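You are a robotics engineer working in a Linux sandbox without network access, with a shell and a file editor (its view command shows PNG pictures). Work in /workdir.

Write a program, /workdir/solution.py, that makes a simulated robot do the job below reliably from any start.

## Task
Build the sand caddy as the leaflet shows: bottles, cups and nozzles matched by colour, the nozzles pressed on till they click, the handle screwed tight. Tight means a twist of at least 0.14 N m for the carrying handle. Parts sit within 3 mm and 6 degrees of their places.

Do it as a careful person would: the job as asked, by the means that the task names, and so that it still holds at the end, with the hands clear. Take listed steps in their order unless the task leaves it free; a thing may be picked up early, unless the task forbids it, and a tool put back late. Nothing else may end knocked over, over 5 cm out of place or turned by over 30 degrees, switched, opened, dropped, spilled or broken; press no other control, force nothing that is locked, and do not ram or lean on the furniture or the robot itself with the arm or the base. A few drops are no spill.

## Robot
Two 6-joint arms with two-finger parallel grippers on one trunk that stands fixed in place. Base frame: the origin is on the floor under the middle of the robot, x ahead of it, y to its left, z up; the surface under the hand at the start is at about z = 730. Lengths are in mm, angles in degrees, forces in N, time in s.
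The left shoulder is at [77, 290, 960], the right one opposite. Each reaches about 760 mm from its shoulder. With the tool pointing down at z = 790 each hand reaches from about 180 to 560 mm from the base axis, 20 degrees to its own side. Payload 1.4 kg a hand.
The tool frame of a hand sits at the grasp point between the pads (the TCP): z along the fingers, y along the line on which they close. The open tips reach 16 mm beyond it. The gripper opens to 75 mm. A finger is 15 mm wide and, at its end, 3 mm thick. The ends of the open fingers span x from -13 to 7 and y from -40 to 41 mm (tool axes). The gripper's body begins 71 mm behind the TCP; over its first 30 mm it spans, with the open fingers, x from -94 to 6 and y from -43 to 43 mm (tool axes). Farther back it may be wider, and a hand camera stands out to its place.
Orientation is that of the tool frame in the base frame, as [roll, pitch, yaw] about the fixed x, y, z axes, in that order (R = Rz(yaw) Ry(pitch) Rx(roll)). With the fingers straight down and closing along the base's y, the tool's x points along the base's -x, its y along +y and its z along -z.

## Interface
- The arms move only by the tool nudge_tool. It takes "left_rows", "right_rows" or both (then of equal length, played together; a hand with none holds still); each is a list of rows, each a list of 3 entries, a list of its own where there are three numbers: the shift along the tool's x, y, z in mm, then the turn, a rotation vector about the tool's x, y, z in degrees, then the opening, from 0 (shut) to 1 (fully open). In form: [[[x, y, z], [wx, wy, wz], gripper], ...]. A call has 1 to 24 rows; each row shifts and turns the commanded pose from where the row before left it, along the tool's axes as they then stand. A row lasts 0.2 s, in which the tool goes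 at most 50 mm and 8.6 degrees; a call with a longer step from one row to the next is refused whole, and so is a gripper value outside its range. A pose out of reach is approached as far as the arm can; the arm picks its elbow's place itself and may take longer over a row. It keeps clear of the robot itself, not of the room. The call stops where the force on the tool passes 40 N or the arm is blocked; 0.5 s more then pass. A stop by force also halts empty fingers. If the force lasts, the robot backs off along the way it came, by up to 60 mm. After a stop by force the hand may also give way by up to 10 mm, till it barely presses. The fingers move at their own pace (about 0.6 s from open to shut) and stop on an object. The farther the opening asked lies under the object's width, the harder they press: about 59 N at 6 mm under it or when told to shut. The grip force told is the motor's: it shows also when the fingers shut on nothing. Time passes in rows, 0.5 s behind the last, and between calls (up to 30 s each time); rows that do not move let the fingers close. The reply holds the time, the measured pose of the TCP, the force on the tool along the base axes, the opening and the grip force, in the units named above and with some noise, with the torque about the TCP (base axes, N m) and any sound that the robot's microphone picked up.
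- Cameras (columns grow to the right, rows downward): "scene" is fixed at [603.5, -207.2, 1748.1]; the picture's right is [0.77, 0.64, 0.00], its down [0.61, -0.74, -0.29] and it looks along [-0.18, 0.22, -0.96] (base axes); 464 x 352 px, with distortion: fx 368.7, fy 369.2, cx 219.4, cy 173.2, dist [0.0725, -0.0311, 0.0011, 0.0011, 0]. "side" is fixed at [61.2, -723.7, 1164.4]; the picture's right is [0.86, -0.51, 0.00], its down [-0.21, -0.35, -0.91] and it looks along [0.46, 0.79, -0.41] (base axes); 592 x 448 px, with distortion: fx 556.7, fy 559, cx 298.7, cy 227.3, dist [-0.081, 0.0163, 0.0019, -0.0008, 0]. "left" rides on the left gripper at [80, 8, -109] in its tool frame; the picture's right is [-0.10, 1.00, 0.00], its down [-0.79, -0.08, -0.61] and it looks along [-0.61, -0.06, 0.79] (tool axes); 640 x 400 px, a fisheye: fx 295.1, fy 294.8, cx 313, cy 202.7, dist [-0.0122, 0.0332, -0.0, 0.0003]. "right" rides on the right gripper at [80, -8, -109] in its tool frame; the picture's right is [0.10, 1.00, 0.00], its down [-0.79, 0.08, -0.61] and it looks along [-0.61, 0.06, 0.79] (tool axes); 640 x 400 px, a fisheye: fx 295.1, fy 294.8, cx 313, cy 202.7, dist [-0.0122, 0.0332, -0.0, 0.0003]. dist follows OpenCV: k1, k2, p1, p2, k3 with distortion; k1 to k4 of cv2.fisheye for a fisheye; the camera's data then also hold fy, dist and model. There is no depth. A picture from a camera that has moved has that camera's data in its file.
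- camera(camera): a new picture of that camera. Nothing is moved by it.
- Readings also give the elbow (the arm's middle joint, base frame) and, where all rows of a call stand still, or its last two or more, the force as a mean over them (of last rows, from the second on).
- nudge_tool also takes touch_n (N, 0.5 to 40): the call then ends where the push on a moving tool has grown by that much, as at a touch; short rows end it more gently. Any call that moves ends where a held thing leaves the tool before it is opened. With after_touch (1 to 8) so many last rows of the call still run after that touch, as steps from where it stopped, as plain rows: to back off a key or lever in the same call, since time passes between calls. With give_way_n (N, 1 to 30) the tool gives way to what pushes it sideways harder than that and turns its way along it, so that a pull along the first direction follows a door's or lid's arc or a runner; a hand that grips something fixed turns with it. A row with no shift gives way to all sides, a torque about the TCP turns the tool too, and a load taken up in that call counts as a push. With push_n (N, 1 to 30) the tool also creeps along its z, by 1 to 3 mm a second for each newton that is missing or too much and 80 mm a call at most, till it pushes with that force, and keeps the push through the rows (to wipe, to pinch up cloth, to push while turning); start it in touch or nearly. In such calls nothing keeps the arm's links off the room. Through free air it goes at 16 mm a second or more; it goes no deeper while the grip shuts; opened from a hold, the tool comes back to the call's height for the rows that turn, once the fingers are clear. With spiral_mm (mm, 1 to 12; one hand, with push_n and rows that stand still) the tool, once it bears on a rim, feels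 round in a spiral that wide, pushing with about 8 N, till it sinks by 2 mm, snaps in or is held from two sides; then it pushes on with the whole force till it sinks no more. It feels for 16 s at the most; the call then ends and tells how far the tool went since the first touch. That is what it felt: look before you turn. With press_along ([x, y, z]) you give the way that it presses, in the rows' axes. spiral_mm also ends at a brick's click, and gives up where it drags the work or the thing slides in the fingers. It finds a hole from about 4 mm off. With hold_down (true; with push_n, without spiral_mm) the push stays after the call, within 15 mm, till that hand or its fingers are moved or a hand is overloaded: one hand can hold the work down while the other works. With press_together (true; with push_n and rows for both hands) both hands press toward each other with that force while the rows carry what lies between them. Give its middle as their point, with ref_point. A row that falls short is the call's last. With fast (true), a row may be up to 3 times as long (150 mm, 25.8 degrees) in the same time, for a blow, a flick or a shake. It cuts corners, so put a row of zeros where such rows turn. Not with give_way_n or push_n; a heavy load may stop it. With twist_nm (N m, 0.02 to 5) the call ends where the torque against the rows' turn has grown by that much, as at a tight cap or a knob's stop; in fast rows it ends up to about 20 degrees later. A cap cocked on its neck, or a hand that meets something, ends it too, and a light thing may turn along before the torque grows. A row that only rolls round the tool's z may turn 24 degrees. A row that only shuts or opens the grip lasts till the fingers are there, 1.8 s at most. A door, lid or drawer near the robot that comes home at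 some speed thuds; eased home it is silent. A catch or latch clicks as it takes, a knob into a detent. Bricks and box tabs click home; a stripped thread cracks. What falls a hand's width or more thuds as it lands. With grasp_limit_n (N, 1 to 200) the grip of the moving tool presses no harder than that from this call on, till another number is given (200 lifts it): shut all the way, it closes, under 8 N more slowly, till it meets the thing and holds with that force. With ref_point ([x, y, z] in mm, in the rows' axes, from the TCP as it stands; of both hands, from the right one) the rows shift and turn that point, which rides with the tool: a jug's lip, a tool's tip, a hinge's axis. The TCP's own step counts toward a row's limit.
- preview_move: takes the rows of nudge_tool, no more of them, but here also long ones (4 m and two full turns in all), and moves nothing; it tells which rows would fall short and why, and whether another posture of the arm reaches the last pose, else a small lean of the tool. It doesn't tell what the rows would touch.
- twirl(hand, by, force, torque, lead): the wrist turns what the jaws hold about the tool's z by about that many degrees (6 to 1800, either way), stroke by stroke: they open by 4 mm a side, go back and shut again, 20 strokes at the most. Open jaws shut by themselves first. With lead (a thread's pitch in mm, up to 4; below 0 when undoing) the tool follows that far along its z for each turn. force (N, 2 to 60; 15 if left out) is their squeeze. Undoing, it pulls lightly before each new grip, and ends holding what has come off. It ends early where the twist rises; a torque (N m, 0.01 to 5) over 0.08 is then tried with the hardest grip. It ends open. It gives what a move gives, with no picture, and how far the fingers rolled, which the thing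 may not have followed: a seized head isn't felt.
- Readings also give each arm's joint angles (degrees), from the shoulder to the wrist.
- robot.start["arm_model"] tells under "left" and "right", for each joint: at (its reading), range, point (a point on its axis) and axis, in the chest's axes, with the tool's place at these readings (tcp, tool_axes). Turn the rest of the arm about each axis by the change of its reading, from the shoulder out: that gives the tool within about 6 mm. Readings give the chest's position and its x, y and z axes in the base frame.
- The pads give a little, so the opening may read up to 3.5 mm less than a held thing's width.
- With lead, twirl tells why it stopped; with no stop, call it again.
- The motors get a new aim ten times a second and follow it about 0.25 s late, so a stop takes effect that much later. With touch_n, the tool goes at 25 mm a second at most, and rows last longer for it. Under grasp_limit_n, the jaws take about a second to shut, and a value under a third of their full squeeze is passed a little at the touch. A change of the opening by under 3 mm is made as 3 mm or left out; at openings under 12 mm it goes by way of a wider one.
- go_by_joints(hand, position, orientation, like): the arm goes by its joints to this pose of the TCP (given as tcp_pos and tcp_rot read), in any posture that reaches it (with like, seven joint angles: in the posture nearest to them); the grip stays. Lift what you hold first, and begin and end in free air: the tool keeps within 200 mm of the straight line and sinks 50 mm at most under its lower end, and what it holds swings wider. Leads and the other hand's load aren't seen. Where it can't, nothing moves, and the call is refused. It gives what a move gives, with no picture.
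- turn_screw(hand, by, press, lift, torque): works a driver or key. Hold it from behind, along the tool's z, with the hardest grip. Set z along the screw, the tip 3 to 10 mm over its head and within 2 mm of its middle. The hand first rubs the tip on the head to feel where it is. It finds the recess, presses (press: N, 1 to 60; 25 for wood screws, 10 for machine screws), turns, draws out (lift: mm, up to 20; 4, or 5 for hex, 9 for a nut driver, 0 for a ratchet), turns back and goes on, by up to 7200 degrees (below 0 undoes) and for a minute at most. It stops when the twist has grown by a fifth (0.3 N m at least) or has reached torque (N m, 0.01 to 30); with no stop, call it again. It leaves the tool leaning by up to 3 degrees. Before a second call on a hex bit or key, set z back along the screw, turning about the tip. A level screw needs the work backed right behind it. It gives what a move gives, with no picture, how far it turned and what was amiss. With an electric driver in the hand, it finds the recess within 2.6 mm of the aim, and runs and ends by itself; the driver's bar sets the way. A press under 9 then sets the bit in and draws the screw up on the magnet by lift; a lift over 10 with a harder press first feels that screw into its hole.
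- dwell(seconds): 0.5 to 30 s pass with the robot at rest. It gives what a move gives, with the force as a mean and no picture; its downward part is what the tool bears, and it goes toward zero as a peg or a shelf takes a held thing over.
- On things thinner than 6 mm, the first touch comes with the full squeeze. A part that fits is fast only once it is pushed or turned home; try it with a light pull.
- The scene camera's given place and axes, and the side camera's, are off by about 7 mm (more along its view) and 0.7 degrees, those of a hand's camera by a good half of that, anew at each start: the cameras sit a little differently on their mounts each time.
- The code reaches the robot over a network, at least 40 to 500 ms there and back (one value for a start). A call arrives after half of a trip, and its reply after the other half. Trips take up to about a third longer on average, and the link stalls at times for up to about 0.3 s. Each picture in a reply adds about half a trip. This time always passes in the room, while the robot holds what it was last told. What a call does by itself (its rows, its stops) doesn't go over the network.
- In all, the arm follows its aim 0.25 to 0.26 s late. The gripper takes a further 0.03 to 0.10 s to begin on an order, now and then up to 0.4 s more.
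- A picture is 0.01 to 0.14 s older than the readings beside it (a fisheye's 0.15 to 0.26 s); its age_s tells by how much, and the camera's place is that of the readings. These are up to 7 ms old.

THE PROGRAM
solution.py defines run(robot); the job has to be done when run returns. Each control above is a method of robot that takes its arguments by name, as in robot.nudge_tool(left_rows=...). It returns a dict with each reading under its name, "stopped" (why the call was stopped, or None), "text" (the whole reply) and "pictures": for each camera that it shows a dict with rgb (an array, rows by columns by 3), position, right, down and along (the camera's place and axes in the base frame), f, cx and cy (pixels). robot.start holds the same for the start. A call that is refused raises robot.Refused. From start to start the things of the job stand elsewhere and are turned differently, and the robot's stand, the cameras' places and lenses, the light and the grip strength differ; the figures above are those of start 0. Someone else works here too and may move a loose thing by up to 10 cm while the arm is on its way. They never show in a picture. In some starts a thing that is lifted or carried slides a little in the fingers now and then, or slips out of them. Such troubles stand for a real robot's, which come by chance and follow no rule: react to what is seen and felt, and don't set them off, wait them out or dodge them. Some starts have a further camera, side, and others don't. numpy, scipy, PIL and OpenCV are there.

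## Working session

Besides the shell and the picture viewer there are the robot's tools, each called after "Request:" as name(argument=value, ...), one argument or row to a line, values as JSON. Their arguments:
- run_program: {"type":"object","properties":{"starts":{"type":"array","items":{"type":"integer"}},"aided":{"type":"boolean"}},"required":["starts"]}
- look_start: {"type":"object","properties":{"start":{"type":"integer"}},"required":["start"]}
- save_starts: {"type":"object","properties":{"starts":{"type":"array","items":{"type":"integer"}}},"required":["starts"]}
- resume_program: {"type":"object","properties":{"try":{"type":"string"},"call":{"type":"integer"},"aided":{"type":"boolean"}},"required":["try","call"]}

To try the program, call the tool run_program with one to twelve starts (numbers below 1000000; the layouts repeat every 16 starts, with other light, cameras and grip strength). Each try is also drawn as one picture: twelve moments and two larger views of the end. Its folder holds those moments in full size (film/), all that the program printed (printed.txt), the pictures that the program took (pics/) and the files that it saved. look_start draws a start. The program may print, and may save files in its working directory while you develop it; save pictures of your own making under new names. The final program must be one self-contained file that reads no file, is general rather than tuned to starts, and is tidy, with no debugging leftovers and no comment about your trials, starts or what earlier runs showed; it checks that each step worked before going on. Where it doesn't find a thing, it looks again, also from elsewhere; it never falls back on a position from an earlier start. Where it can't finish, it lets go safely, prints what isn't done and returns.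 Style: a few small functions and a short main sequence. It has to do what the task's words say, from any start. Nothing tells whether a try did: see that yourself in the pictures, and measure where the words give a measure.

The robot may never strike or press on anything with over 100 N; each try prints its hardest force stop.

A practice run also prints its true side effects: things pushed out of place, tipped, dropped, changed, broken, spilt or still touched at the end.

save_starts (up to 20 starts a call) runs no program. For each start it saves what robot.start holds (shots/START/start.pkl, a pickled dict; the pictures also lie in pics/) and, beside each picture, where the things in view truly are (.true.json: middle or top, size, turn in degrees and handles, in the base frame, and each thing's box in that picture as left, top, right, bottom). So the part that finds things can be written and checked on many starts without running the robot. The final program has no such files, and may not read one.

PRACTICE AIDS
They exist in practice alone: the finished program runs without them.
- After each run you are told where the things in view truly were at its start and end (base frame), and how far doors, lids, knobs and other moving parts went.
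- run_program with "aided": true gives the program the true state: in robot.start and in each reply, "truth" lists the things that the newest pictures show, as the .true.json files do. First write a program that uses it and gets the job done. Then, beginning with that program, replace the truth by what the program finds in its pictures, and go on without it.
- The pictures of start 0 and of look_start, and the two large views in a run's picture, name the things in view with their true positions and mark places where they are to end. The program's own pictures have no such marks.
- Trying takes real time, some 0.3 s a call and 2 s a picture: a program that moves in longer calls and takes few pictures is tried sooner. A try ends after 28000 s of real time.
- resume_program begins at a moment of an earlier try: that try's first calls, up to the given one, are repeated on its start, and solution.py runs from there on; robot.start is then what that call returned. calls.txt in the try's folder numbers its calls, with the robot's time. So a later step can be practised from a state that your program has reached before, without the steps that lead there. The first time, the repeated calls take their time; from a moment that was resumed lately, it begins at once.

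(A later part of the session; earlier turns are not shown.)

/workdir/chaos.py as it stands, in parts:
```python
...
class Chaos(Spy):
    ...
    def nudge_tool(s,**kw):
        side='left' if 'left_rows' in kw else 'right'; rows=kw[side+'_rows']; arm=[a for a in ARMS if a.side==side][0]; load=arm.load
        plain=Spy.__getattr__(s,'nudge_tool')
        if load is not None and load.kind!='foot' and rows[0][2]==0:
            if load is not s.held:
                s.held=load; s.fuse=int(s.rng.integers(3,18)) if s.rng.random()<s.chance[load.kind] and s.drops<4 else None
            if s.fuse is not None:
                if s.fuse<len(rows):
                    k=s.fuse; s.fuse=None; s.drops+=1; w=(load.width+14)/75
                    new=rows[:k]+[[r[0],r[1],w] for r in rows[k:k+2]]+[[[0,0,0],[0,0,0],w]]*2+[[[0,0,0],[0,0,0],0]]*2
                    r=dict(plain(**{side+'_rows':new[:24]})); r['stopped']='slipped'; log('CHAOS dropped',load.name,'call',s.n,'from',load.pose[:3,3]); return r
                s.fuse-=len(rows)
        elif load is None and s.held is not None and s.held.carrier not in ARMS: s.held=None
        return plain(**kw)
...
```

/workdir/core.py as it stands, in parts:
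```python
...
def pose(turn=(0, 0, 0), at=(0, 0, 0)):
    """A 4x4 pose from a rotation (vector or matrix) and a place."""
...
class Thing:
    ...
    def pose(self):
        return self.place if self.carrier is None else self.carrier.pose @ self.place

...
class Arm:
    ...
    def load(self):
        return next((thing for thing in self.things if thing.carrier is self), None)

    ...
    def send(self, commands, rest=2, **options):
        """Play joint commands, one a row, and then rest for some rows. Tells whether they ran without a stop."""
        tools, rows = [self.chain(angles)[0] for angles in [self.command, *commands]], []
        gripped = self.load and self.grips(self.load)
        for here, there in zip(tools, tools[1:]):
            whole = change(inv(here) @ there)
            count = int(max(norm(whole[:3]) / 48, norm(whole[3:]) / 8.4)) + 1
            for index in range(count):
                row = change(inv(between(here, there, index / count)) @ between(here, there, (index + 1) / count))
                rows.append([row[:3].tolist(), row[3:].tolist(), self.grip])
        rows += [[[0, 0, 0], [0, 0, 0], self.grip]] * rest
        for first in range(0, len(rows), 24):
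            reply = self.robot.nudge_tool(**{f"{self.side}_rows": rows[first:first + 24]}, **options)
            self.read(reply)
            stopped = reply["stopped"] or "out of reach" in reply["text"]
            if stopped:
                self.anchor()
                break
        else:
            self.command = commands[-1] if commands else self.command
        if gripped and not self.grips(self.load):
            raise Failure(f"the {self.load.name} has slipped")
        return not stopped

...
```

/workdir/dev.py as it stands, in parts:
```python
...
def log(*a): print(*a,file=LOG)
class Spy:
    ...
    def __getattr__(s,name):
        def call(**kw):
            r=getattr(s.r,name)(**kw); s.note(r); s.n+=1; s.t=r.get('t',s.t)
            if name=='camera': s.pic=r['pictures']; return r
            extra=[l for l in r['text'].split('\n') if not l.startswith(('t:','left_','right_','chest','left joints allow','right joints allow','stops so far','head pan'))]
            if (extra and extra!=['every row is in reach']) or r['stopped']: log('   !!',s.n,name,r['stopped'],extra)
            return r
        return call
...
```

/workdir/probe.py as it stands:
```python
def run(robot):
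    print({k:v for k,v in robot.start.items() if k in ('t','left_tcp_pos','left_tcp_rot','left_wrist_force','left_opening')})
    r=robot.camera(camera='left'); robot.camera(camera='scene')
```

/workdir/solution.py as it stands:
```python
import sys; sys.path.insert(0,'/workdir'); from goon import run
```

```bash
cd /workdir && grep -E "PICK_UP|pick_up|SET_DOWN|set_down|PLACED|PRINT|best of" runs/060_start31008/dev.txt | cut -c1-220; echo "059_start31014 119 2" > goon.txt
```

```text
   best of 18 (lean 0) 1 call 216 yellow bottle:0.25 moved [-6.77 -0.8  -0.02] pass [-0.01  0.    0.  ] 0.1s
   best of 31 (lean 92) 2 call 219 yellow bottle:0.64 moved [-6.05 -2.86 -0.71 -1.67 -1.    2.38] pass [-0.01  0.01 -0.03] 0.1s
PICK_UP yellow bottle call 219 left est (array([505.23, 482.58, 749.29]), 92) true ([498.0, 492.0, 753.0], 177.0, 104, [721.0, 784.0])
   best of 45 (lean 103) 4 call 224 yellow bottle:0.54 moved [-0.29 -1.87  3.92 -9.73 -4.71 -3.98] pass [0.01 0.   0.01] 0.1s
   pick_up -> False call 224 est (array([505.44, 483.27, 752.51]), 103) true ([498.0, 492.0, 753.0], 177.0, 104, [721.0, 784.0]) tool -58 40
PICK_UP yellow bottle call 224 left est (array([505.44, 483.27, 752.51]), 103) true ([498.0, 492.0, 753.0], 177.0, 104, [721.0, 784.0])
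   best of 32 (lean 103) 6 call 228 yellow bottle:0.53 moved [ 0.23  0.95  0.11 -0.08 -0.04 -0.33] pass [-0.01 -0.03  0.03] 0.1s
   pick_up -> True call 235 est (array([494.3 , 479.29, 765.41]), 103) true ([487.0, 490.0, 763.0], 179.0, 106, [730.0, 796.0]) tool -70 37
SET_DOWN yellow bottle call 235 left est (array([494.3 , 479.29, 765.41]), 103) true ([487.0, 490.0, 763.0], 179.0, 106, [730.0, 796.0])
   set_down -> None call 241 est (array([295., 370., 747.]), 90) true ([285.0, 377.0, 747.0], -153.0, 90, [723.0, 770.0]) tool -63 23
PICK_UP yellow bottle call 241 left est (array([295., 370., 747.]), 90) true ([285.0, 377.0, 747.0], -153.0, 90, [723.0, 770.0])
   best of 32 (lean 90) 8 call 245 yellow bottle:0.60 moved [-4.07 -0.15 -0.48 -0.04 -0.02 -0.17] pass [-0.1   0.23 -0.02] 0.1s
   pick_up -> True call 250 est (array([293.06, 371.23, 772.07]), 90) true ([287.0, 379.0, 772.0], -153.0, 90, [749.0, 796.0]) tool -63 36
SET_DOWN yellow bottle call 250 left est (array([293.06, 371.23, 772.07]), 90) true ([287.0, 379.0, 772.0], -153.0, 90, [749.0, 796.0])
   set_down -> None call 256 est (array([293.3 , 370.15, 768.5 ]), 0) true ([290.0, 373.0, 768.0], -95.0, 0, [730.0, 807.0]) tool -64 48
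PICK_UP yellow bottle call 256 left est (array([293.3 , 370.15, 768.5 ]), 0) true ([290.0, 373.0, 768.0], -95.0, 0, [730.0, 807.0])
   best of 19 (lean 0) 10 call 261 yellow bottle:0.83 moved [ 1.73 -3.85  0.08] pass [-0.03  0.26  0.06] 0.1s
   pick_up -> True call 267 est (array([293.92, 366.24, 794.77]), 0) true ([289.0, 373.0, 795.0], -95.0, 0, [756.0, 833.0]) tool 37 12
PLACED yellow bottle call 294 t 477.5 ([369.0, 32.0, 782.0], -173.0, 0, [744.0, 821.0]) base ([314.0, 23.0, 747.0], 26.0, 0, [730.0, 764.0])
PICK_UP red bottle call 294 left est (array([555.51, 215.14, 771.32]), 0) true ([553.0, 227.0, 772.0], -140.0, 0, [734.0, 811.0])
   best of 32 (lean 0) 16 call 298 red bottle:0.86 moved [2.16 0.16 0.36] pass [ 0.13 -0.03  0.21] 0.1s
   pick_up -> True call 304 est (array([555.13, 215.88, 791.55]), 1) true ([550.0, 227.0, 791.0], -140.0, 1, [752.0, 830.0]) tool -9 11
PLACED red bottle call 333 t 533.2 ([338.0, -26.0, 782.0], -141.0, 0, [744.0, 821.0]) base ([314.0, 23.0, 747.0], 26.0, 0, [730.0, 764.0])
```

Request:
resume_program(
  try="059_start31014",
  call=119,
  aided=true,
)

```text
start 31014: the program ran to its end; ended at 267 s after 72 calls; force stops 0; side effects: none; picture: runs/061_start31014/film.png
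truly, at the start (base frame, mm): caddy foot middle [461.0, 25.0, 747.0], turned -76.0 degrees; red sand bottle middle [503.0, 227.0, 772.0], turned -140.0 degrees; yellow sand bottle middle [503.0, 415.0, 772.0], turned -65.0 degrees; green sand bottle middle [505.0, 321.0, 772.0], turned -90.0 degrees; blue sand bottle middle [311.0, 332.0, 768.0], turned -59.0 degrees; purple sand bottle middle [419.0, 275.0, 772.0], turned -65.0 degrees; red nozzle middle [483.0, -246.0, 749.0], turned -97.0 degrees; yellow nozzle middle [387.0, -321.0, 749.0], turned -97.0 degrees; green nozzle middle [409.0, -152.0, 749.0], turned -97.0 degrees; blue nozzle middle [400.0, -236.0, 749.0], turned -97.0 degrees; purple nozzle middle [492.0, -161.0, 749.0], turned -97.0 degrees; carrying handle middle [471.0, -340.0, 812.0], turned -97.0 degrees; nozzle tray middle [443.0, -245.0, 738.0], turned -97.0 degrees; batik mat middle [681.0, -292.0, 754.0], its own corners [[761.0, -251.0, 731.0], [679.0, -390.0, 733.0], [738.0, -340.0, 754.0], [622.0, -224.0, 731.0]], 22% lying open; bottle tray middle [463.0, 321.0, 737.0], turned -90.0 degrees
truly, at the end (base frame, mm): caddy foot middle [321.0, 8.0, 747.0], turned -71.0 degrees; red sand bottle middle [503.0, 227.0, 772.0], turned -140.0 degrees; yellow sand bottle middle [503.0, 415.0, 772.0], turned -65.0 degrees; green sand bottle middle [505.0, 321.0, 772.0], turned -90.0 degrees; blue sand bottle middle [352.0, 53.0, 782.0], turned -106.0 degrees; purple sand bottle middle [287.0, 52.0, 782.0], turned -100.0 degrees; red nozzle middle [483.0, -246.0, 749.0], turned -97.0 degrees; yellow nozzle middle [387.0, -321.0, 749.0], turned -97.0 degrees; green nozzle middle [409.0, -152.0, 749.0], turned -97.0 degrees; blue nozzle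 middle [400.0, -236.0, 749.0], turned -97.0 degrees; purple nozzle middle [492.0, -161.0, 749.0], turned -97.0 degrees; carrying handle middle [471.0, -340.0, 812.0], turned -97.0 degrees; nozzle tray middle [443.0, -245.0, 738.0], turned -97.0 degrees; bottle tray middle [463.0, 321.0, 737.0], turned -90.0 degrees; batik mat middle [681.0, -292.0, 754.0], its own corners [[761.0, -251.0, 731.0], [679.0, -390.0, 733.0], [738.0, -340.0, 754.0], [622.0, -224.0, 731.0]], 22% lying open
```

```bash
cd /workdir && cp core.py core_v8.py && cat > chaos2.py <<'EOF'
"""The bottle stage, with drops injected into some carries."""
from dev import *
import dev
class Chaos(Spy):
    def __init__(s,robot):
        super().__init__(robot); s.rng=np.random.default_rng(int(abs(robot.start['left_tcp_pos'][0])*10)+7); s.fuse=None; s.held=None; s.drops=0; s.dropped=set()
    def nudge_tool(s,**kw):
        side='left' if 'left_rows' in kw else 'right'; rows=kw[side+'_rows']; arm=[a for a in ARMS if a.side==side][0]; load=arm.load
        plain=Spy.__getattr__(s,'nudge_tool')
        if load is not None and load.kind!='foot' and rows[0][2]==0:
            if load is not s.held:
                s.held=load; s.fuse=int(s.rng.integers(5,21)) if s.rng.random()<0.7 and s.drops<3 and load.name not in s.dropped else None
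            if s.fuse is not None:
                if s.fuse<len(rows):
                    k=s.fuse; s.fuse=None; s.drops+=1; w=(load.width+14)/75; s.dropped.add(load.name)
                    new=rows[:k]+[[r[0],r[1],w] for r in rows[k:k+1]]+[[[0,0,0],[0,0,0],w]]*2+[[[0,0,0],[0,0,0],0]]*2
                    r=dict(plain(**{side+'_rows':new[:24]})); r['stopped']='slipped'; log('CHAOS dropped',load.name,'call',s.n,'from',load.pose[:3,3]); return r
                s.fuse-=len(rows)
        elif load is None and s.held is not None and s.held.carrier not in ARMS: s.held=None
        return plain(**kw)
class Enough(BaseException): pass
_put=core.put_on; tries={}
def put_on(arm,thing,foot):
    tries[thing.name]=tries.get(thing.name,0)+1
    if thing.kind!='bottle' or tries[thing.name]>3: raise Enough(thing.name)
    return _put(arm,thing,foot)
core.put_on=put_on
def run(robot):
    try: core.run(Chaos(robot))
    except Enough as e: print('ended at',e); log('PRINT ended at',e)
EOF
echo "import sys; sys.path.insert(0,'/workdir'); from chaos2 import run" > solution.py
```

```text
(no output)
```

Request:
run_program(
  starts=[8000,8001,8002,8003,8004,8005,8006,8007,8008,8009],
  aided=true,
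)

```text
start 8000: the program ran to its end; ended at 519 s after 368 calls; force stops 0; side effects: none; picture: runs/062_start8000/film.png
truly, at the start (base frame, mm): caddy foot middle [512.0, 38.0, 747.0], turned 28.0 degrees; red sand bottle middle [553.0, 227.0, 772.0], turned -140.0 degrees; yellow sand bottle middle [553.0, 415.0, 772.0], turned -65.0 degrees; green sand bottle middle [555.0, 321.0, 772.0], turned -90.0 degrees; blue sand bottle middle [295.0, 350.0, 768.0], turned 129.0 degrees; purple sand bottle middle [469.0, 275.0, 772.0], turned -65.0 degrees; red nozzle middle [532.0, -252.0, 749.0], turned -94.0 degrees; yellow nozzle middle [440.0, -332.0, 749.0], turned -94.0 degrees; green nozzle middle [454.0, -163.0, 749.0], turned -94.0 degrees; blue nozzle middle [448.0, -247.0, 749.0], turned -94.0 degrees; purple nozzle middle [536.0, -167.0, 749.0], turned -94.0 degrees; carrying handle middle [525.0, -347.0, 812.0], turned -94.0 degrees; bottle tray middle [513.0, 321.0, 737.0], turned -90.0 degrees; nozzle tray middle [492.0, -254.0, 738.0], turned -94.0 degrees; caddy leaflet middle [756.0, 52.0, 863.0], turned -86.0 degrees
truly, at the end (base frame, mm): caddy foot middle [317.0, 23.0, 747.0], turned 26.0 degrees; red sand bottle middle [341.0, -27.0, 782.0], turned -140.0 degrees; yellow sand bottle middle [372.0, 32.0, 782.0], turned -118.0 degrees; green sand bottle middle [326.0, 78.0, 782.0], turned -81.0 degrees; blue sand bottle middle [269.0, 48.0, 782.0], turned 13.0 degrees; purple sand bottle middle [278.0, -15.0, 782.0], turned -116.0 degrees; red nozzle middle [532.0, -252.0, 749.0], turned -94.0 degrees; yellow nozzle middle [440.0, -332.0, 749.0], turned -94.0 degrees; green nozzle middle [454.0, -163.0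, 749.0], turned -94.0 degrees; blue nozzle middle [448.0, -247.0, 749.0], turned -94.0 degrees; purple nozzle middle [536.0, -167.0, 749.0], turned -94.0 degrees; carrying handle middle [525.0, -347.0, 812.0], turned -94.0 degrees; nozzle tray middle [492.0, -254.0, 738.0], turned -94.0 degrees; bottle tray middle [513.0, 321.0, 737.0], turned -90.0 degrees; caddy leaflet middle [756.0, 52.0, 863.0], turned -86.0 degrees
Trying again: the purple bottle has slipped
Trying again: the blue bottle has slipped
Trying again: the green bottle has slipped
ended at purple nozzle

start 8001: the program ran to its end; ended at 695 s after 429 calls; force stops 0; side effects: none; picture: runs/062_start8001/film.png
truly, at the start (base frame, mm): caddy foot middle [526.0, -56.0, 747.0], turned 85.0 degrees; red sand bottle middle [562.0, 167.0, 772.0], turned -137.0 degrees; yellow sand bottle middle [551.0, 354.0, 772.0], turned -62.0 degrees; green sand bottle middle [558.0, 261.0, 772.0], turned -87.0 degrees; blue sand bottle middle [453.0, 319.0, 772.0], turned 74.0 degrees; purple sand bottle middle [475.0, 210.0, 772.0], turned -62.0 degrees; red nozzle middle [553.0, -314.0, 749.0], turned -90.0 degrees; yellow nozzle middle [467.0, -401.0, 749.0], turned -90.0 degrees; green nozzle middle [468.0, -231.0, 749.0], turned -90.0 degrees; blue nozzle middle [469.0, -315.0, 749.0], turned -90.0 degrees; purple nozzle middle [551.0, -229.0, 749.0], turned -90.0 degrees; carrying handle middle [553.0, -409.0, 812.0], turned -90.0 degrees; bottle tray middle [516.0, 258.0, 737.0], turned -87.0 degrees; nozzle tray middle [513.0, -319.0, 738.0], turned -90.0 degrees
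truly, at the end (base frame, mm): caddy foot middle [311.0, -28.0, 747.0], turned 81.0 degrees; red sand bottle middle [365.0, -36.0, 782.0], turned -160.0 degrees; yellow sand bottle middle [335.0, 23.0, 782.0], turned -93.0 degrees; green sand bottle middle [270.0, 12.0, 782.0], turned -166.0 degrees; blue sand bottle middle [260.0, -53.0, 782.0], turned 12.0 degrees; purple sand bottle middle [319.0, -82.0, 782.0], turned -105.0 degrees; red nozzle middle [553.0, -314.0, 749.0], turned -90.0 degrees; yellow nozzle middle [467.0, -401.0, 749.0], turned -90.0 degrees; green nozzle middle [468.0, -231.0, 749.0], turned -90.0 degrees; blue nozzle middle [469.0, -315.0, 749.0], turned -90.0 degrees; purple nozzle middle [551.0, -229.0, 749.0], turned -90.0 degrees; carrying handle middle [553.0, -409.0, 812.0], turned -90.0 degrees; nozzle tray middle [513.0, -319.0, 738.0], turned -90.0 degrees; bottle tray middle [516.0, 258.0, 737.0], turned -87.0 degrees; caddy leaflet middle [746.0, 4.0, 863.0], turned -90.0 degrees
Trying again: the blue bottle has slipped
Trying again: the green bottle has slipped
Trying again: the red bottle has slipped
ended at purple nozzle

start 8002: the program ran to its end; ended at 720 s after 405 calls; force stops 0; side effects: none; picture: runs/062_start8002/film.png
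truly, at the start (base frame, mm): caddy foot middle [474.0, 110.0, 747.0], turned -103.0 degrees; red sand bottle middle [499.0, 322.0, 772.0], turned -139.0 degrees; yellow sand bottle middle [495.0, 510.0, 772.0], turned -64.0 degrees; green sand bottle middle [499.0, 416.0, 772.0], turned -89.0 degrees; blue sand bottle middle [438.0, 436.0, 772.0], turned -85.0 degrees; purple sand bottle middle [414.0, 369.0, 772.0], turned -64.0 degrees; red nozzle middle [501.0, -143.0, 749.0], turned -91.0 degrees; yellow nozzle middle [414.0, -229.0, 749.0], turned -91.0 degrees; green nozzle middle [417.0, -59.0, 749.0], turned -91.0 degrees; blue nozzle middle [417.0, -143.0, 749.0], turned -91.0 degrees; purple nozzle middle [500.0, -58.0, 749.0], turned -91.0 degrees; carrying handle middle [500.0, -238.0, 812.0], turned -91.0 degrees; bottle tray middle [457.0, 416.0, 737.0], turned -89.0 degrees; nozzle tray middle [461.0, -148.0, 738.0], turned -91.0 degrees; caddy leaflet middle [711.0, 130.0, 863.0], turned -91.0 degrees
truly, at the end (base frame, mm): caddy foot middle [320.0, 58.0, 747.0], turned -103.0 degrees; red sand bottle middle [499.0, 322.0, 772.0], turned -139.0 degrees; yellow sand bottle middle [495.0, 510.0, 772.0], turned -64.0 degrees; green sand bottle middle [499.0, 416.0, 772.0], turned -89.0 degrees; blue sand bottle middle [439.0, 436.0, 772.0], turned -85.0 degrees; purple sand bottle middle [293.0, 369.0, 747.0], turned -76.0 degrees; red nozzle middle [497.0, -148.0, 749.0], turned -88.0 degrees; yellow nozzle middle [413.0, -237.0, 749.0], turned -88.0 degrees; green nozzle middle [410.0, -67.0, 749.0], turned -89.0 degrees; blue nozzle middle [413.0, -151.0, 749.0], turned -89.0 degrees; purple nozzle middle [492.0, -63.0, 749.0], turned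 -88.0 degrees; carrying handle middle [499.0, -243.0, 812.0], turned -88.0 degrees; bottle tray middle [457.0, 416.0, 737.0], turned -89.0 degrees; nozzle tray middle [457.0, -154.0, 738.0], turned -88.0 degrees
Trying again: the purple bottle has slipped
Trying again: the purple bottle could not be taken
Trying again: the purple bottle could not be taken
ended at purple bottle

start 8003: the program ran to its end; ended at 574 s after 381 calls; force stops 0; side effects: none; picture: runs/062_start8003/film.png
truly, at the start (base frame, mm): caddy foot middle [491.0, 37.0, 747.0], turned -93.0 degrees; red sand bottle middle [557.0, 235.0, 772.0], turned -139.0 degrees; yellow sand bottle middle [554.0, 423.0, 772.0], turned -64.0 degrees; green sand bottle middle [558.0, 329.0, 772.0], turned -89.0 degrees; blue sand bottle middle [333.0, 336.0, 768.0], turned 150.0 degrees; purple sand bottle middle [472.0, 282.0, 772.0], turned -64.0 degrees; red nozzle middle [544.0, -227.0, 749.0], turned -92.0 degrees; yellow nozzle middle [455.0, -312.0, 749.0], turned -92.0 degrees; green nozzle middle [461.0, -142.0, 749.0], turned -92.0 degrees; blue nozzle middle [460.0, -226.0, 749.0], turned -92.0 degrees; purple nozzle middle [544.0, -142.0, 749.0], turned -92.0 degrees; carrying handle middle [541.0, -322.0, 812.0], turned -92.0 degrees; bottle tray middle [516.0, 329.0, 737.0], turned -89.0 degrees; nozzle tray middle [504.0, -231.0, 738.0], turned -92.0 degrees
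truly, at the end (base frame, mm): caddy foot middle [321.0, 17.0, 747.0], turned -88.0 degrees; red sand bottle middle [265.0, 17.0, 782.0], turned 92.0 degrees; yellow sand bottle middle [305.0, -36.0, 782.0], turned 137.0 degrees; green sand bottle middle [366.0, -13.0, 782.0], turned -139.0 degrees; blue sand bottle middle [365.0, 52.0, 782.0], turned 102.0 degrees; purple sand bottle middle [301.0, 71.0, 782.0], turned -106.0 degrees; red nozzle middle [544.0, -227.0, 749.0], turned -92.0 degrees; yellow nozzle middle [455.0, -312.0, 749.0], turned -92.0 degrees; green nozzle middle [461.0, -142.0, 749.0], turned -92.0 degrees; blue nozzle middle [460.0, -226.0, 749.0], turned -92.0 degrees; purple nozzle middle [544.0, -142.0, 749.0], turned -92.0 degrees; carrying handle middle [541.0, -322.0, 812.0], turned -92.0 degrees; nozzle tray middle [504.0, -231.0, 738.0], turned -92.0 degrees; bottle tray middle [516.0, 329.0, 737.0], turned -89.0 degrees
Trying again: the purple bottle has slipped
Trying again: the yellow bottle has slipped
Trying again: the red bottle has slipped
ended at purple nozzle

start 8004: the program ran to its end; ended at 765 s after 419 calls; force stops 0; side effects: caddy bottle yellow was dropped, not set down; caddy bottle green was dropped, not set down; caddy bottle red was dropped, not set down; picture: runs/062_start8004/film.png
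truly, at the start (base frame, mm): caddy foot middle [492.0, 107.0, 747.0], turned -105.0 degrees; red sand bottle middle [542.0, 311.0, 772.0], turned -142.0 degrees; yellow sand bottle middle [550.0, 498.0, 772.0], turned -67.0 degrees; green sand bottle middle [548.0, 404.0, 772.0], turned -92.0 degrees; blue sand bottle middle [449.0, 445.0, 772.0], turned 112.0 degrees; purple sand bottle middle [460.0, 362.0, 772.0], turned -67.0 degrees; red nozzle middle [554.0, -173.0, 749.0], turned -91.0 degrees; yellow nozzle middle [467.0, -259.0, 749.0], turned -91.0 degrees; green nozzle middle [471.0, -89.0, 749.0], turned -91.0 degrees; blue nozzle middle [470.0, -173.0, 749.0], turned -91.0 degrees; purple nozzle middle [554.0, -88.0, 749.0], turned -91.0 degrees; carrying handle middle [552.0, -268.0, 812.0], turned -91.0 degrees; bottle tray middle [506.0, 406.0, 737.0], turned -92.0 degrees; caddy leaflet middle [737.0, 138.0, 863.0], turned -93.0 degrees; nozzle tray middle [514.0, -178.0, 738.0], turned -91.0 degrees
truly, at the end (base frame, mm): caddy foot middle [321.0, 58.0, 747.0], turned -102.0 degrees; red sand bottle middle [266.0, 70.0, 782.0], turned -154.0 degrees; yellow sand bottle middle [293.0, 10.0, 782.0], turned -85.0 degrees; green sand bottle middle [359.0, 18.0, 782.0], turned -137.0 degrees; blue sand bottle middle [372.0, 81.0, 782.0], turned 57.0 degrees; purple sand bottle middle [315.0, 114.0, 782.0], turned -111.0 degrees; red nozzle middle [554.0, -173.0, 749.0], turned -91.0 degrees; yellow nozzle middle [467.0, -259.0, 749.0], turned -91.0 degrees; green nozzle middle [471.0, -89.0, 749.0], turned -91.0 degrees; blue nozzle middle [470.0, -173.0, 749.0], turned -91.0 degrees; purple nozzle middle [554.0, -88.0, 749.0], turned -91.0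 degrees; carrying handle middle [552.0, -268.0, 812.0], turned -91.0 degrees; nozzle tray middle [514.0, -178.0, 738.0], turned -91.0 degrees; bottle tray middle [506.0, 406.0, 737.0], turned -92.0 degrees
Trying again: the green bottle has slipped
Trying again: the yellow bottle has slipped
Trying again: the red bottle has slipped
ended at purple nozzle

start 8005: the program ran to its end; ended at 1013 s after 520 calls; force stops 0; side effects: none; picture: runs/062_start8005/film.png
truly, at the start (base frame, mm): caddy foot middle [443.0, -34.0, 747.0], turned -80.0 degrees; red sand bottle middle [507.0, 167.0, 772.0], turned -139.0 degrees; yellow sand bottle middle [505.0, 355.0, 772.0], turned -64.0 degrees; green sand bottle middle [508.0, 261.0, 772.0], turned -89.0 degrees; blue sand bottle middle [339.0, 346.0, 768.0], turned 129.0 degrees; purple sand bottle middle [423.0, 214.0, 772.0], turned -64.0 degrees; red nozzle middle [505.0, -325.0, 749.0], turned -93.0 degrees; yellow nozzle middle [414.0, -407.0, 749.0], turned -93.0 degrees; green nozzle middle [425.0, -237.0, 749.0], turned -93.0 degrees; blue nozzle middle [421.0, -321.0, 749.0], turned -93.0 degrees; purple nozzle middle [508.0, -240.0, 749.0], turned -93.0 degrees; carrying handle middle [500.0, -420.0, 812.0], turned -93.0 degrees; bottle tray middle [466.0, 261.0, 737.0], turned -89.0 degrees; nozzle tray middle [465.0, -328.0, 738.0], turned -93.0 degrees; caddy leaflet middle [682.0, -4.0, 863.0], turned -88.0 degrees
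truly, at the end (base frame, mm): caddy foot middle [318.0, -38.0, 747.0], turned -83.0 degrees; red sand bottle middle [262.0, -44.0, 782.0], turned 158.0 degrees; yellow sand bottle middle [307.0, -92.0, 782.0], turned -128.0 degrees; green sand bottle middle [367.0, -66.0, 782.0], turned -177.0 degrees; blue sand bottle middle [359.0, 1.0, 782.0], turned -128.0 degrees; purple sand bottle middle [294.0, 14.0, 782.0], turned -105.0 degrees; red nozzle middle [505.0, -325.0, 749.0], turned -93.0 degrees; yellow nozzle middle [414.0, -407.0, 749.0], turned -93.0 degrees; green nozzle middle [425.0, -237.0, 749.0], turned -93.0 degrees; blue nozzle middle [421.0, -321.0, 749.0], turned -93.0 degrees; purple nozzle middle [508.0, -240.0, 749.0], turned -93.0 degrees; carrying handle middle [500.0, -420.0, 812.0], turned -93.0 degrees; nozzle tray middle [465.0, -328.0, 738.0], turned -93.0 degrees; bottle tray middle [466.0, 261.0, 737.0], turned -89.0 degrees; caddy leaflet middle [685.0, -4.0, 863.0], turned -88.0 degrees; batik mat middle [680.0, -342.0, 754.0], its own corners [[761.0, -301.0, 731.0], [679.0, -440.0, 733.0], [738.0, -390.0, 754.0], [622.0, -274.0, 731.0]], 22% lying open
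Trying again: the purple bottle has slipped
Trying again: the blue bottle has slipped
Trying again: the blue bottle could not be taken
Trying again: the green bottle has slipped
ended at purple nozzle

start 8006: the program ran to its end; ended at 588 s after 378 calls; force stops 0; side effects: none; picture: runs/062_start8006/film.png
truly, at the start (base frame, mm): caddy foot middle [461.0, 25.0, 747.0], turned -76.0 degrees; red sand bottle middle [503.0, 227.0, 772.0], turned -140.0 degrees; yellow sand bottle middle [503.0, 415.0, 772.0], turned -65.0 degrees; green sand bottle middle [505.0, 321.0, 772.0], turned -90.0 degrees; blue sand bottle middle [311.0, 332.0, 768.0], turned -59.0 degrees; purple sand bottle middle [419.0, 275.0, 772.0], turned -65.0 degrees; red nozzle middle [483.0, -246.0, 749.0], turned -97.0 degrees; yellow nozzle middle [387.0, -321.0, 749.0], turned -97.0 degrees; green nozzle middle [409.0, -152.0, 749.0], turned -97.0 degrees; blue nozzle middle [400.0, -236.0, 749.0], turned -97.0 degrees; purple nozzle middle [492.0, -161.0, 749.0], turned -97.0 degrees; carrying handle middle [471.0, -340.0, 812.0], turned -97.0 degrees; nozzle tray middle [443.0, -245.0, 738.0], turned -97.0 degrees; bottle tray middle [463.0, 321.0, 737.0], turned -90.0 degrees; batik mat middle [681.0, -292.0, 754.0], its own corners [[761.0, -251.0, 731.0], [679.0, -390.0, 733.0], [738.0, -340.0, 754.0], [622.0, -224.0, 731.0]], 22% lying open; caddy leaflet middle [727.0, 51.0, 863.0], turned -95.0 degrees
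truly, at the end (base frame, mm): caddy foot middle [318.0, 7.0, 747.0], turned -75.0 degrees; red sand bottle middle [264.0, -6.0, 782.0], turned 180.0 degrees; yellow sand bottle middle [314.0, -48.0, 782.0], turned -133.0 degrees; green sand bottle middle [371.0, -14.0, 782.0], turned 176.0 degrees; blue sand bottle middle [353.0, 51.0, 782.0], turned -107.0 degrees; purple sand bottle middle [288.0, 55.0, 782.0], turned -107.0 degrees; red nozzle middle [483.0, -246.0, 749.0], turned -97.0 degrees; yellow nozzle middle [387.0, -321.0, 749.0], turned -97.0 degrees; green nozzle middle [409.0, -152.0, 749.0], turned -97.0 degrees; blue nozzle middle [400.0, -236.0, 749.0], turned -97.0 degrees; purple nozzle middle [492.0, -161.0, 749.0], turned -97.0 degrees; carrying handle middle [471.0, -340.0, 812.0], turned -97.0 degrees; nozzle tray middle [443.0, -245.0, 738.0], turned -97.0 degrees; bottle tray middle [463.0, 321.0, 737.0], turned -90.0 degrees; batik mat middle [681.0, -292.0, 754.0], its own corners [[761.0, -251.0, 731.0], [679.0, -390.0, 733.0], [738.0, -340.0, 754.0], [622.0, -224.0, 731.0]], 22% lying open
Trying again: the green bottle has slipped
Trying again: the yellow bottle has slipped
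Trying again: the red bottle has slipped
Trying again: the red bottle has slipped
ended at purple nozzle

start 8007: the program ran to its end; ended at 795 s after 419 calls; force stops 0; side effects: none; picture: runs/062_start8007/film.png
truly, at the start (base frame, mm): caddy foot middle [453.0, -96.0, 747.0], turned 148.0 degrees; red sand bottle middle [503.0, 127.0, 772.0], turned -140.0 degrees; yellow sand bottle middle [503.0, 315.0, 772.0], turned -65.0 degrees; green sand bottle middle [505.0, 221.0, 772.0], turned -90.0 degrees; blue sand bottle middle [278.0, 258.0, 768.0], turned 77.0 degrees; purple sand bottle middle [419.0, 175.0, 772.0], turned -65.0 degrees; red nozzle middle [486.0, -373.0, 749.0], turned -94.0 degrees; yellow nozzle middle [394.0, -453.0, 749.0], turned -94.0 degrees; green nozzle middle [407.0, -284.0, 749.0], turned -94.0 degrees; blue nozzle middle [402.0, -368.0, 749.0], turned -94.0 degrees; purple nozzle middle [490.0, -288.0, 749.0], turned -94.0 degrees; carrying handle middle [479.0, -467.0, 812.0], turned -94.0 degrees; nozzle tray middle [446.0, -375.0, 738.0], turned -94.0 degrees; bottle tray middle [463.0, 221.0, 737.0], turned -90.0 degrees; batik mat middle [680.0, -392.0, 754.0], its own corners [[761.0, -351.0, 731.0], [679.0, -490.0, 733.0], [738.0, -440.0, 754.0], [622.0, -324.0, 731.0]], 22% lying open; caddy leaflet middle [690.0, -44.0, 863.0], turned -91.0 degrees
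truly, at the end (base frame, mm): caddy foot middle [317.0, -36.0, 747.0], turned 148.0 degrees; red sand bottle middle [347.0, 11.0, 782.0], turned -165.0 degrees; yellow sand bottle middle [281.0, 7.0, 782.0], turned 160.0 degrees; green sand bottle middle [264.0, -57.0, 782.0], turned 129.0 degrees; blue sand bottle middle [320.0, -93.0, 782.0], turned 70.0 degrees; purple sand bottle middle [372.0, -50.0, 782.0], turned -93.0 degrees; red nozzle middle [486.0, -373.0, 749.0], turned -94.0 degrees; yellow nozzle middle [394.0, -453.0, 749.0], turned -94.0 degrees; green nozzle middle [407.0, -284.0, 749.0], turned -94.0 degrees; blue nozzle middle [402.0, -368.0, 749.0], turned -94.0 degrees; purple nozzle middle [490.0, -288.0, 749.0], turned -94.0 degrees; carrying handle middle [479.0, -467.0, 812.0], turned -94.0 degrees; bottle tray middle [463.0, 221.0, 737.0], turned -90.0 degrees; nozzle tray middle [446.0, -375.0, 738.0], turned -94.0 degrees; caddy leaflet middle [690.0, -44.0, 863.0], turned -91.0 degrees
Trying again: the blue bottle has slipped
Trying again: the green bottle has slipped
Trying again: the yellow bottle has slipped
ended at purple nozzle

start 8008: the program ran to its end; ended at 523 s after 315 calls; force stops 1, the hardest at 40 N; side effects: none; picture: runs/062_start8008/film.png
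truly, at the start (base frame, mm): caddy foot middle [464.0, 32.0, 747.0], turned 7.0 degrees; red sand bottle middle [484.0, 225.0, 772.0], turned -144.0 degrees; yellow sand bottle middle [499.0, 413.0, 772.0], turned -69.0 degrees; green sand bottle middle [494.0, 319.0, 772.0], turned -94.0 degrees; blue sand bottle middle [431.0, 394.0, 772.0], turned -137.0 degrees; purple sand bottle middle [404.0, 280.0, 772.0], turned -69.0 degrees; red nozzle middle [487.0, -248.0, 749.0], turned -89.0 degrees; yellow nozzle middle [403.0, -337.0, 749.0], turned -89.0 degrees; green nozzle middle [400.0, -167.0, 749.0], turned -89.0 degrees; blue nozzle middle [403.0, -251.0, 749.0], turned -89.0 degrees; purple nozzle middle [483.0, -163.0, 749.0], turned -89.0 degrees; carrying handle middle [490.0, -343.0, 812.0], turned -89.0 degrees; bottle tray middle [452.0, 322.0, 737.0], turned -94.0 degrees; nozzle tray middle [447.0, -254.0, 738.0], turned -89.0 degrees; caddy leaflet middle [696.0, 30.0, 863.0], turned -91.0 degrees
truly, at the end (base frame, mm): caddy foot middle [315.0, 25.0, 747.0], turned 0.0 degrees; red sand bottle middle [484.0, 225.0, 772.0], turned -144.0 degrees; yellow sand bottle middle [482.0, 615.0, 747.0], turned 115.0 degrees; green sand bottle middle [348.0, 71.0, 782.0], turned -90.0 degrees; blue sand bottle middle [282.0, 72.0, 782.0], turned 96.0 degrees; purple sand bottle middle [262.0, 8.0, 782.0], turned -120.0 degrees; red nozzle middle [487.0, -248.0, 749.0], turned -89.0 degrees; yellow nozzle middle [403.0, -337.0, 749.0], turned -89.0 degrees; green nozzle middle [400.0, -167.0, 749.0], turned -89.0 degrees; blue nozzle middle [403.0, -251.0, 749.0], turned -89.0 degrees; purple nozzle middle [483.0, -163.0, 749.0], turned -89.0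 degrees; carrying handle middle [490.0, -343.0, 812.0], turned -89.0 degrees; bottle tray middle [452.0, 322.0, 737.0], turned -94.0 degrees; nozzle tray middle [447.0, -254.0, 738.0], turned -89.0 degrees; batik mat middle [681.0, -292.0, 754.0], its own corners [[761.0, -251.0, 731.0], [679.0, -390.0, 733.0], [738.0, -340.0, 754.0], [622.0, -224.0, 731.0]], 22% lying open
Trying again: the blue bottle has slipped
Trying again: the blue bottle has slipped
Trying again: the green bottle has slipped
Trying again: the left hand was stopped on its way
Trying again: the left hand was stopped on its way
Trying again: the left hand was stopped on its way
ended at yellow bottle

start 8009: the program ran to its end; ended at 773 s after 485 calls; force stops 0; side effects: none; picture: runs/062_start8009/film.png
truly, at the start (base frame, mm): caddy foot middle [448.0, -19.0, 747.0], turned -60.0 degrees; red sand bottle middle [499.0, 162.0, 772.0], turned -144.0 degrees; yellow sand bottle middle [511.0, 350.0, 772.0], turned -69.0 degrees; green sand bottle middle [507.0, 256.0, 772.0], turned -94.0 degrees; blue sand bottle middle [398.0, 316.0, 772.0], turned 71.0 degrees; purple sand bottle middle [418.0, 215.0, 772.0], turned -69.0 degrees; red nozzle middle [490.0, -303.0, 749.0], turned -94.0 degrees; yellow nozzle middle [399.0, -385.0, 749.0], turned -94.0 degrees; green nozzle middle [411.0, -215.0, 749.0], turned -94.0 degrees; blue nozzle middle [407.0, -299.0, 749.0], turned -94.0 degrees; purple nozzle middle [494.0, -219.0, 749.0], turned -94.0 degrees; carrying handle middle [484.0, -398.0, 812.0], turned -94.0 degrees; nozzle tray middle [450.0, -306.0, 738.0], turned -94.0 degrees; bottle tray middle [465.0, 258.0, 737.0], turned -94.0 degrees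; batik mat middle [680.0, -342.0, 754.0], its own corners [[761.0, -301.0, 731.0], [679.0, -440.0, 733.0], [738.0, -390.0, 754.0], [622.0, -274.0, 731.0]], 22% lying open
truly, at the end (base frame, mm): caddy foot middle [315.0, 3.0, 747.0], turned -68.0 degrees; red sand bottle middle [264.0, -18.0, 782.0], turned 177.0 degrees; yellow sand bottle middle [319.0, -54.0, 782.0], turned -50.0 degrees; green sand bottle middle [369.0, -12.0, 782.0], turned 152.0 degrees; blue sand bottle middle [345.0, 51.0, 782.0], turned 48.0 degrees; purple sand bottle middle [278.0, 46.0, 782.0], turned -109.0 degrees; red nozzle middle [490.0, -303.0, 749.0], turned -94.0 degrees; yellow nozzle middle [399.0, -385.0, 749.0], turned -94.0 degrees; green nozzle middle [411.0, -215.0, 749.0], turned -94.0 degrees; blue nozzle middle [407.0, -299.0, 749.0], turned -94.0 degrees; purple nozzle middle [494.0, -219.0, 749.0], turned -94.0 degrees; carrying handle middle [484.0, -398.0, 812.0], turned -94.0 degrees; nozzle tray middle [450.0, -306.0, 738.0], turned -94.0 degrees; bottle tray middle [465.0, 258.0, 737.0], turned -94.0 degrees; batik mat middle [680.0, -342.0, 754.0], its own corners [[761.0, -301.0, 731.0], [679.0, -440.0, 733.0], [738.0, -390.0, 754.0], [622.0, -274.0, 731.0]], 22% lying open
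Trying again: the purple bottle has slipped
Trying again: the green bottle has slipped
Trying again: the green bottle could not be brought to its place
Trying again: the yellow bottle has slipped
Trying again: the red bottle has slipped
ended at purple nozzle
```

```bash
cd /workdir && grep -E "CHAOS|^PICK_UP|set_down|PLACED|PRINT|!!" runs/062_start8004/dev.txt | grep -v preview_move | cut -c1-200; echo; grep -h -E "CHAOS" -A12 runs/062_start800[0136]/dev.txt | grep -E "CHAOS|!!" | cut -c1-150
```

```text
PICK_UP purple bottle call 101 left est (array([473.41, 349.92, 771.47]), 0) true ([460.0, 362.0, 772.0], -67.0, 0, [734.0, 811.0])
PLACED purple bottle call 136 t 219.8 ([315.0, 114.0, 782.0], -111.0, 0, [744.0, 821.0]) base ([321.0, 58.0, 747.0], -102.0, 0, [730.0, 764.0])
PICK_UP blue bottle call 136 left est (array([466.21, 432.44, 770.53]), 0) true ([449.0, 445.0, 772.0], 112.0, 0, [734.0, 811.0])
PLACED blue bottle call 168 t 270.6 ([372.0, 81.0, 782.0], 57.0, 0, [744.0, 821.0]) base ([321.0, 58.0, 747.0], -102.0, 0, [730.0, 764.0])
PICK_UP green bottle call 168 left est (array([562.16, 386.99, 771.52]), 0) true ([548.0, 404.0, 772.0], -92.0, 0, [734.0, 811.0])
   !! 179 nudge_tool None ['heard: thud']
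CHAOS dropped green bottle call 179 from [561.04 386.21 752.33]
PRINT Trying again: the green bottle has slipped
PICK_UP green bottle call 186 left est (array([407.42, 128.82, 749.41]), 89) true ([411.0, 137.0, 747.0], -113.0, 90, [724.0, 770.0])
   set_down -> None call 199 est (array([296.76, 189.63, 768.5 ]), 0) true ([298.0, 196.0, 768.0], -97.0, 0, [730.0, 807.0]) tool 20 54
PICK_UP green bottle call 199 left est (array([296.76, 189.63, 768.5 ]), 0) true ([298.0, 196.0, 768.0], -97.0, 0, [730.0, 807.0])
PLACED green bottle call 232 t 397.8 ([359.0, 18.0, 782.0], -137.0, 0, [744.0, 821.0]) base ([321.0, 58.0, 747.0], -102.0, 0, [730.0, 764.0])
PICK_UP yellow bottle call 232 left est (array([570.87, 480.6 , 770.91]), 0) true ([550.0, 498.0, 772.0], -67.0, 0, [734.0, 811.0])
   !! 242 nudge_tool None ['heard: thud']
CHAOS dropped yellow bottle call 242 from [565.23 480.07 749.69]
PRINT Trying again: the yellow bottle has slipped
PICK_UP yellow bottle call 249 left est (array([437.26, 161.62, 748.15]), 88) true ([434.0, 174.0, 747.0], -83.0, 90, [724.0, 770.0])
   set_down -> None call 263 est (array([295., 250., 747.]), 90) true ([283.0, 257.0, 747.0], -54.0, 90, [724.0, 770.0]) tool 33 1
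PICK_UP yellow bottle call 263 left est (array([295., 250., 747.]), 90) true ([283.0, 257.0, 747.0], -54.0, 90, [724.0, 770.0])
   set_down -> None call 279 est (array([295., 250., 747.]), 90) true ([282.0, 256.0, 747.0], -20.0, 90, [724.0, 770.0]) tool 68 5
PICK_UP yellow bottle call 279 left est (array([295., 250., 747.]), 90) true ([282.0, 256.0, 747.0], -20.0, 90, [724.0, 770.0])
   set_down -> None call 293 est (array([295.75, 249.29, 768.5 ]), 0) true ([294.0, 263.0, 768.0], -46.0, 0, [730.0, 807.0]) tool 68 48
PICK_UP yellow bottle call 293 left est (array([295.75, 249.29, 768.5 ]), 0) true ([294.0, 263.0, 768.0], -46.0, 0, [730.0, 807.0])
PLACED yellow bottle call 331 t 595.3 ([293.0, 10.0, 782.0], -85.0, 0, [744.0, 821.0]) base ([321.0, 58.0, 747.0], -102.0, 0, [730.0, 764.0])
PICK_UP red bottle call 331 left est (array([553.78, 291.71, 771.4 ]), 0) true ([542.0, 311.0, 772.0], -142.0, 0, [734.0, 811.0])
   !! 344 nudge_tool None ['heard: thud']
CHAOS dropped red bottle call 344 from [550.59 293.74 754.68]
PRINT Trying again: the red bottle has slipped
PICK_UP red bottle call 351 left est (array([392.3 , 142.16, 749.38]), 89) true ([392.0, 153.0, 747.0], 91.0, 90, [729.0, 765.0])
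   set_down -> None call 365 est (array([295., 250., 747.]), 90) true ([288.0, 265.0, 747.0], 150.0, 90, [727.0, 766.0]) tool 68 9
PICK_UP red bottle call 365 left est (array([295., 250., 747.]), 90) true ([288.0, 265.0, 747.0], 150.0, 90, [727.0, 766.0])
PICK_UP red bottle call 369 left est (array([296.65, 259.42, 747.2 ]), 89) true ([288.0, 265.0, 747.0], 150.0, 90, [727.0, 766.0])
   set_down -> None call 386 est (array([292.37, 248.18, 768.5 ]), 0) true ([285.0, 253.0, 768.0], -118.0, 0, [730.0, 807.0]) tool 68 46
PICK_UP red bottle call 386 left est (array([292.37, 248.18, 768.5 ]), 0) true ([285.0, 253.0, 768.0], -118.0, 0, [730.0, 807.0])
PLACED red bottle call 419 t 764.4 ([266.0, 70.0, 782.0], -154.0, 0, [744.0, 821.0]) base ([321.0, 58.0, 747.0], -102.0, 0, [730.0, 764.0])
PRINT ended at purple nozzle

CHAOS dropped purple bottle call 123 from [472.47 266.47 757.05]
CHAOS dropped blue bottle call 174 from [300.32 344.87 758.86]
CHAOS dropped green bottle call 238 from [558.73 309.76 752.45]
CHAOS dropped blue bottle call 207 from [460.54 309.7  756.41]
CHAOS dropped green bottle call 261 from [562.26 248.76 750.52]
CHAOS dropped red bottle call 372 from [567.44 154.61 750.78]
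CHAOS dropped purple bottle call 117 from [299.38  78.25 828.05]
CHAOS dropped yellow bottle call 267 from [541.   437.46 749.12]
CHAOS dropped red bottle call 338 from [547.88 249.1  751.01]
CHAOS dropped green bottle call 182 from [504.06 327.9  757.3 ]
CHAOS dropped yellow bottle call 248 from [503.77 421.38 752.05]
CHAOS dropped red bottle call 312 from [504.33 233.37 756.05]
```

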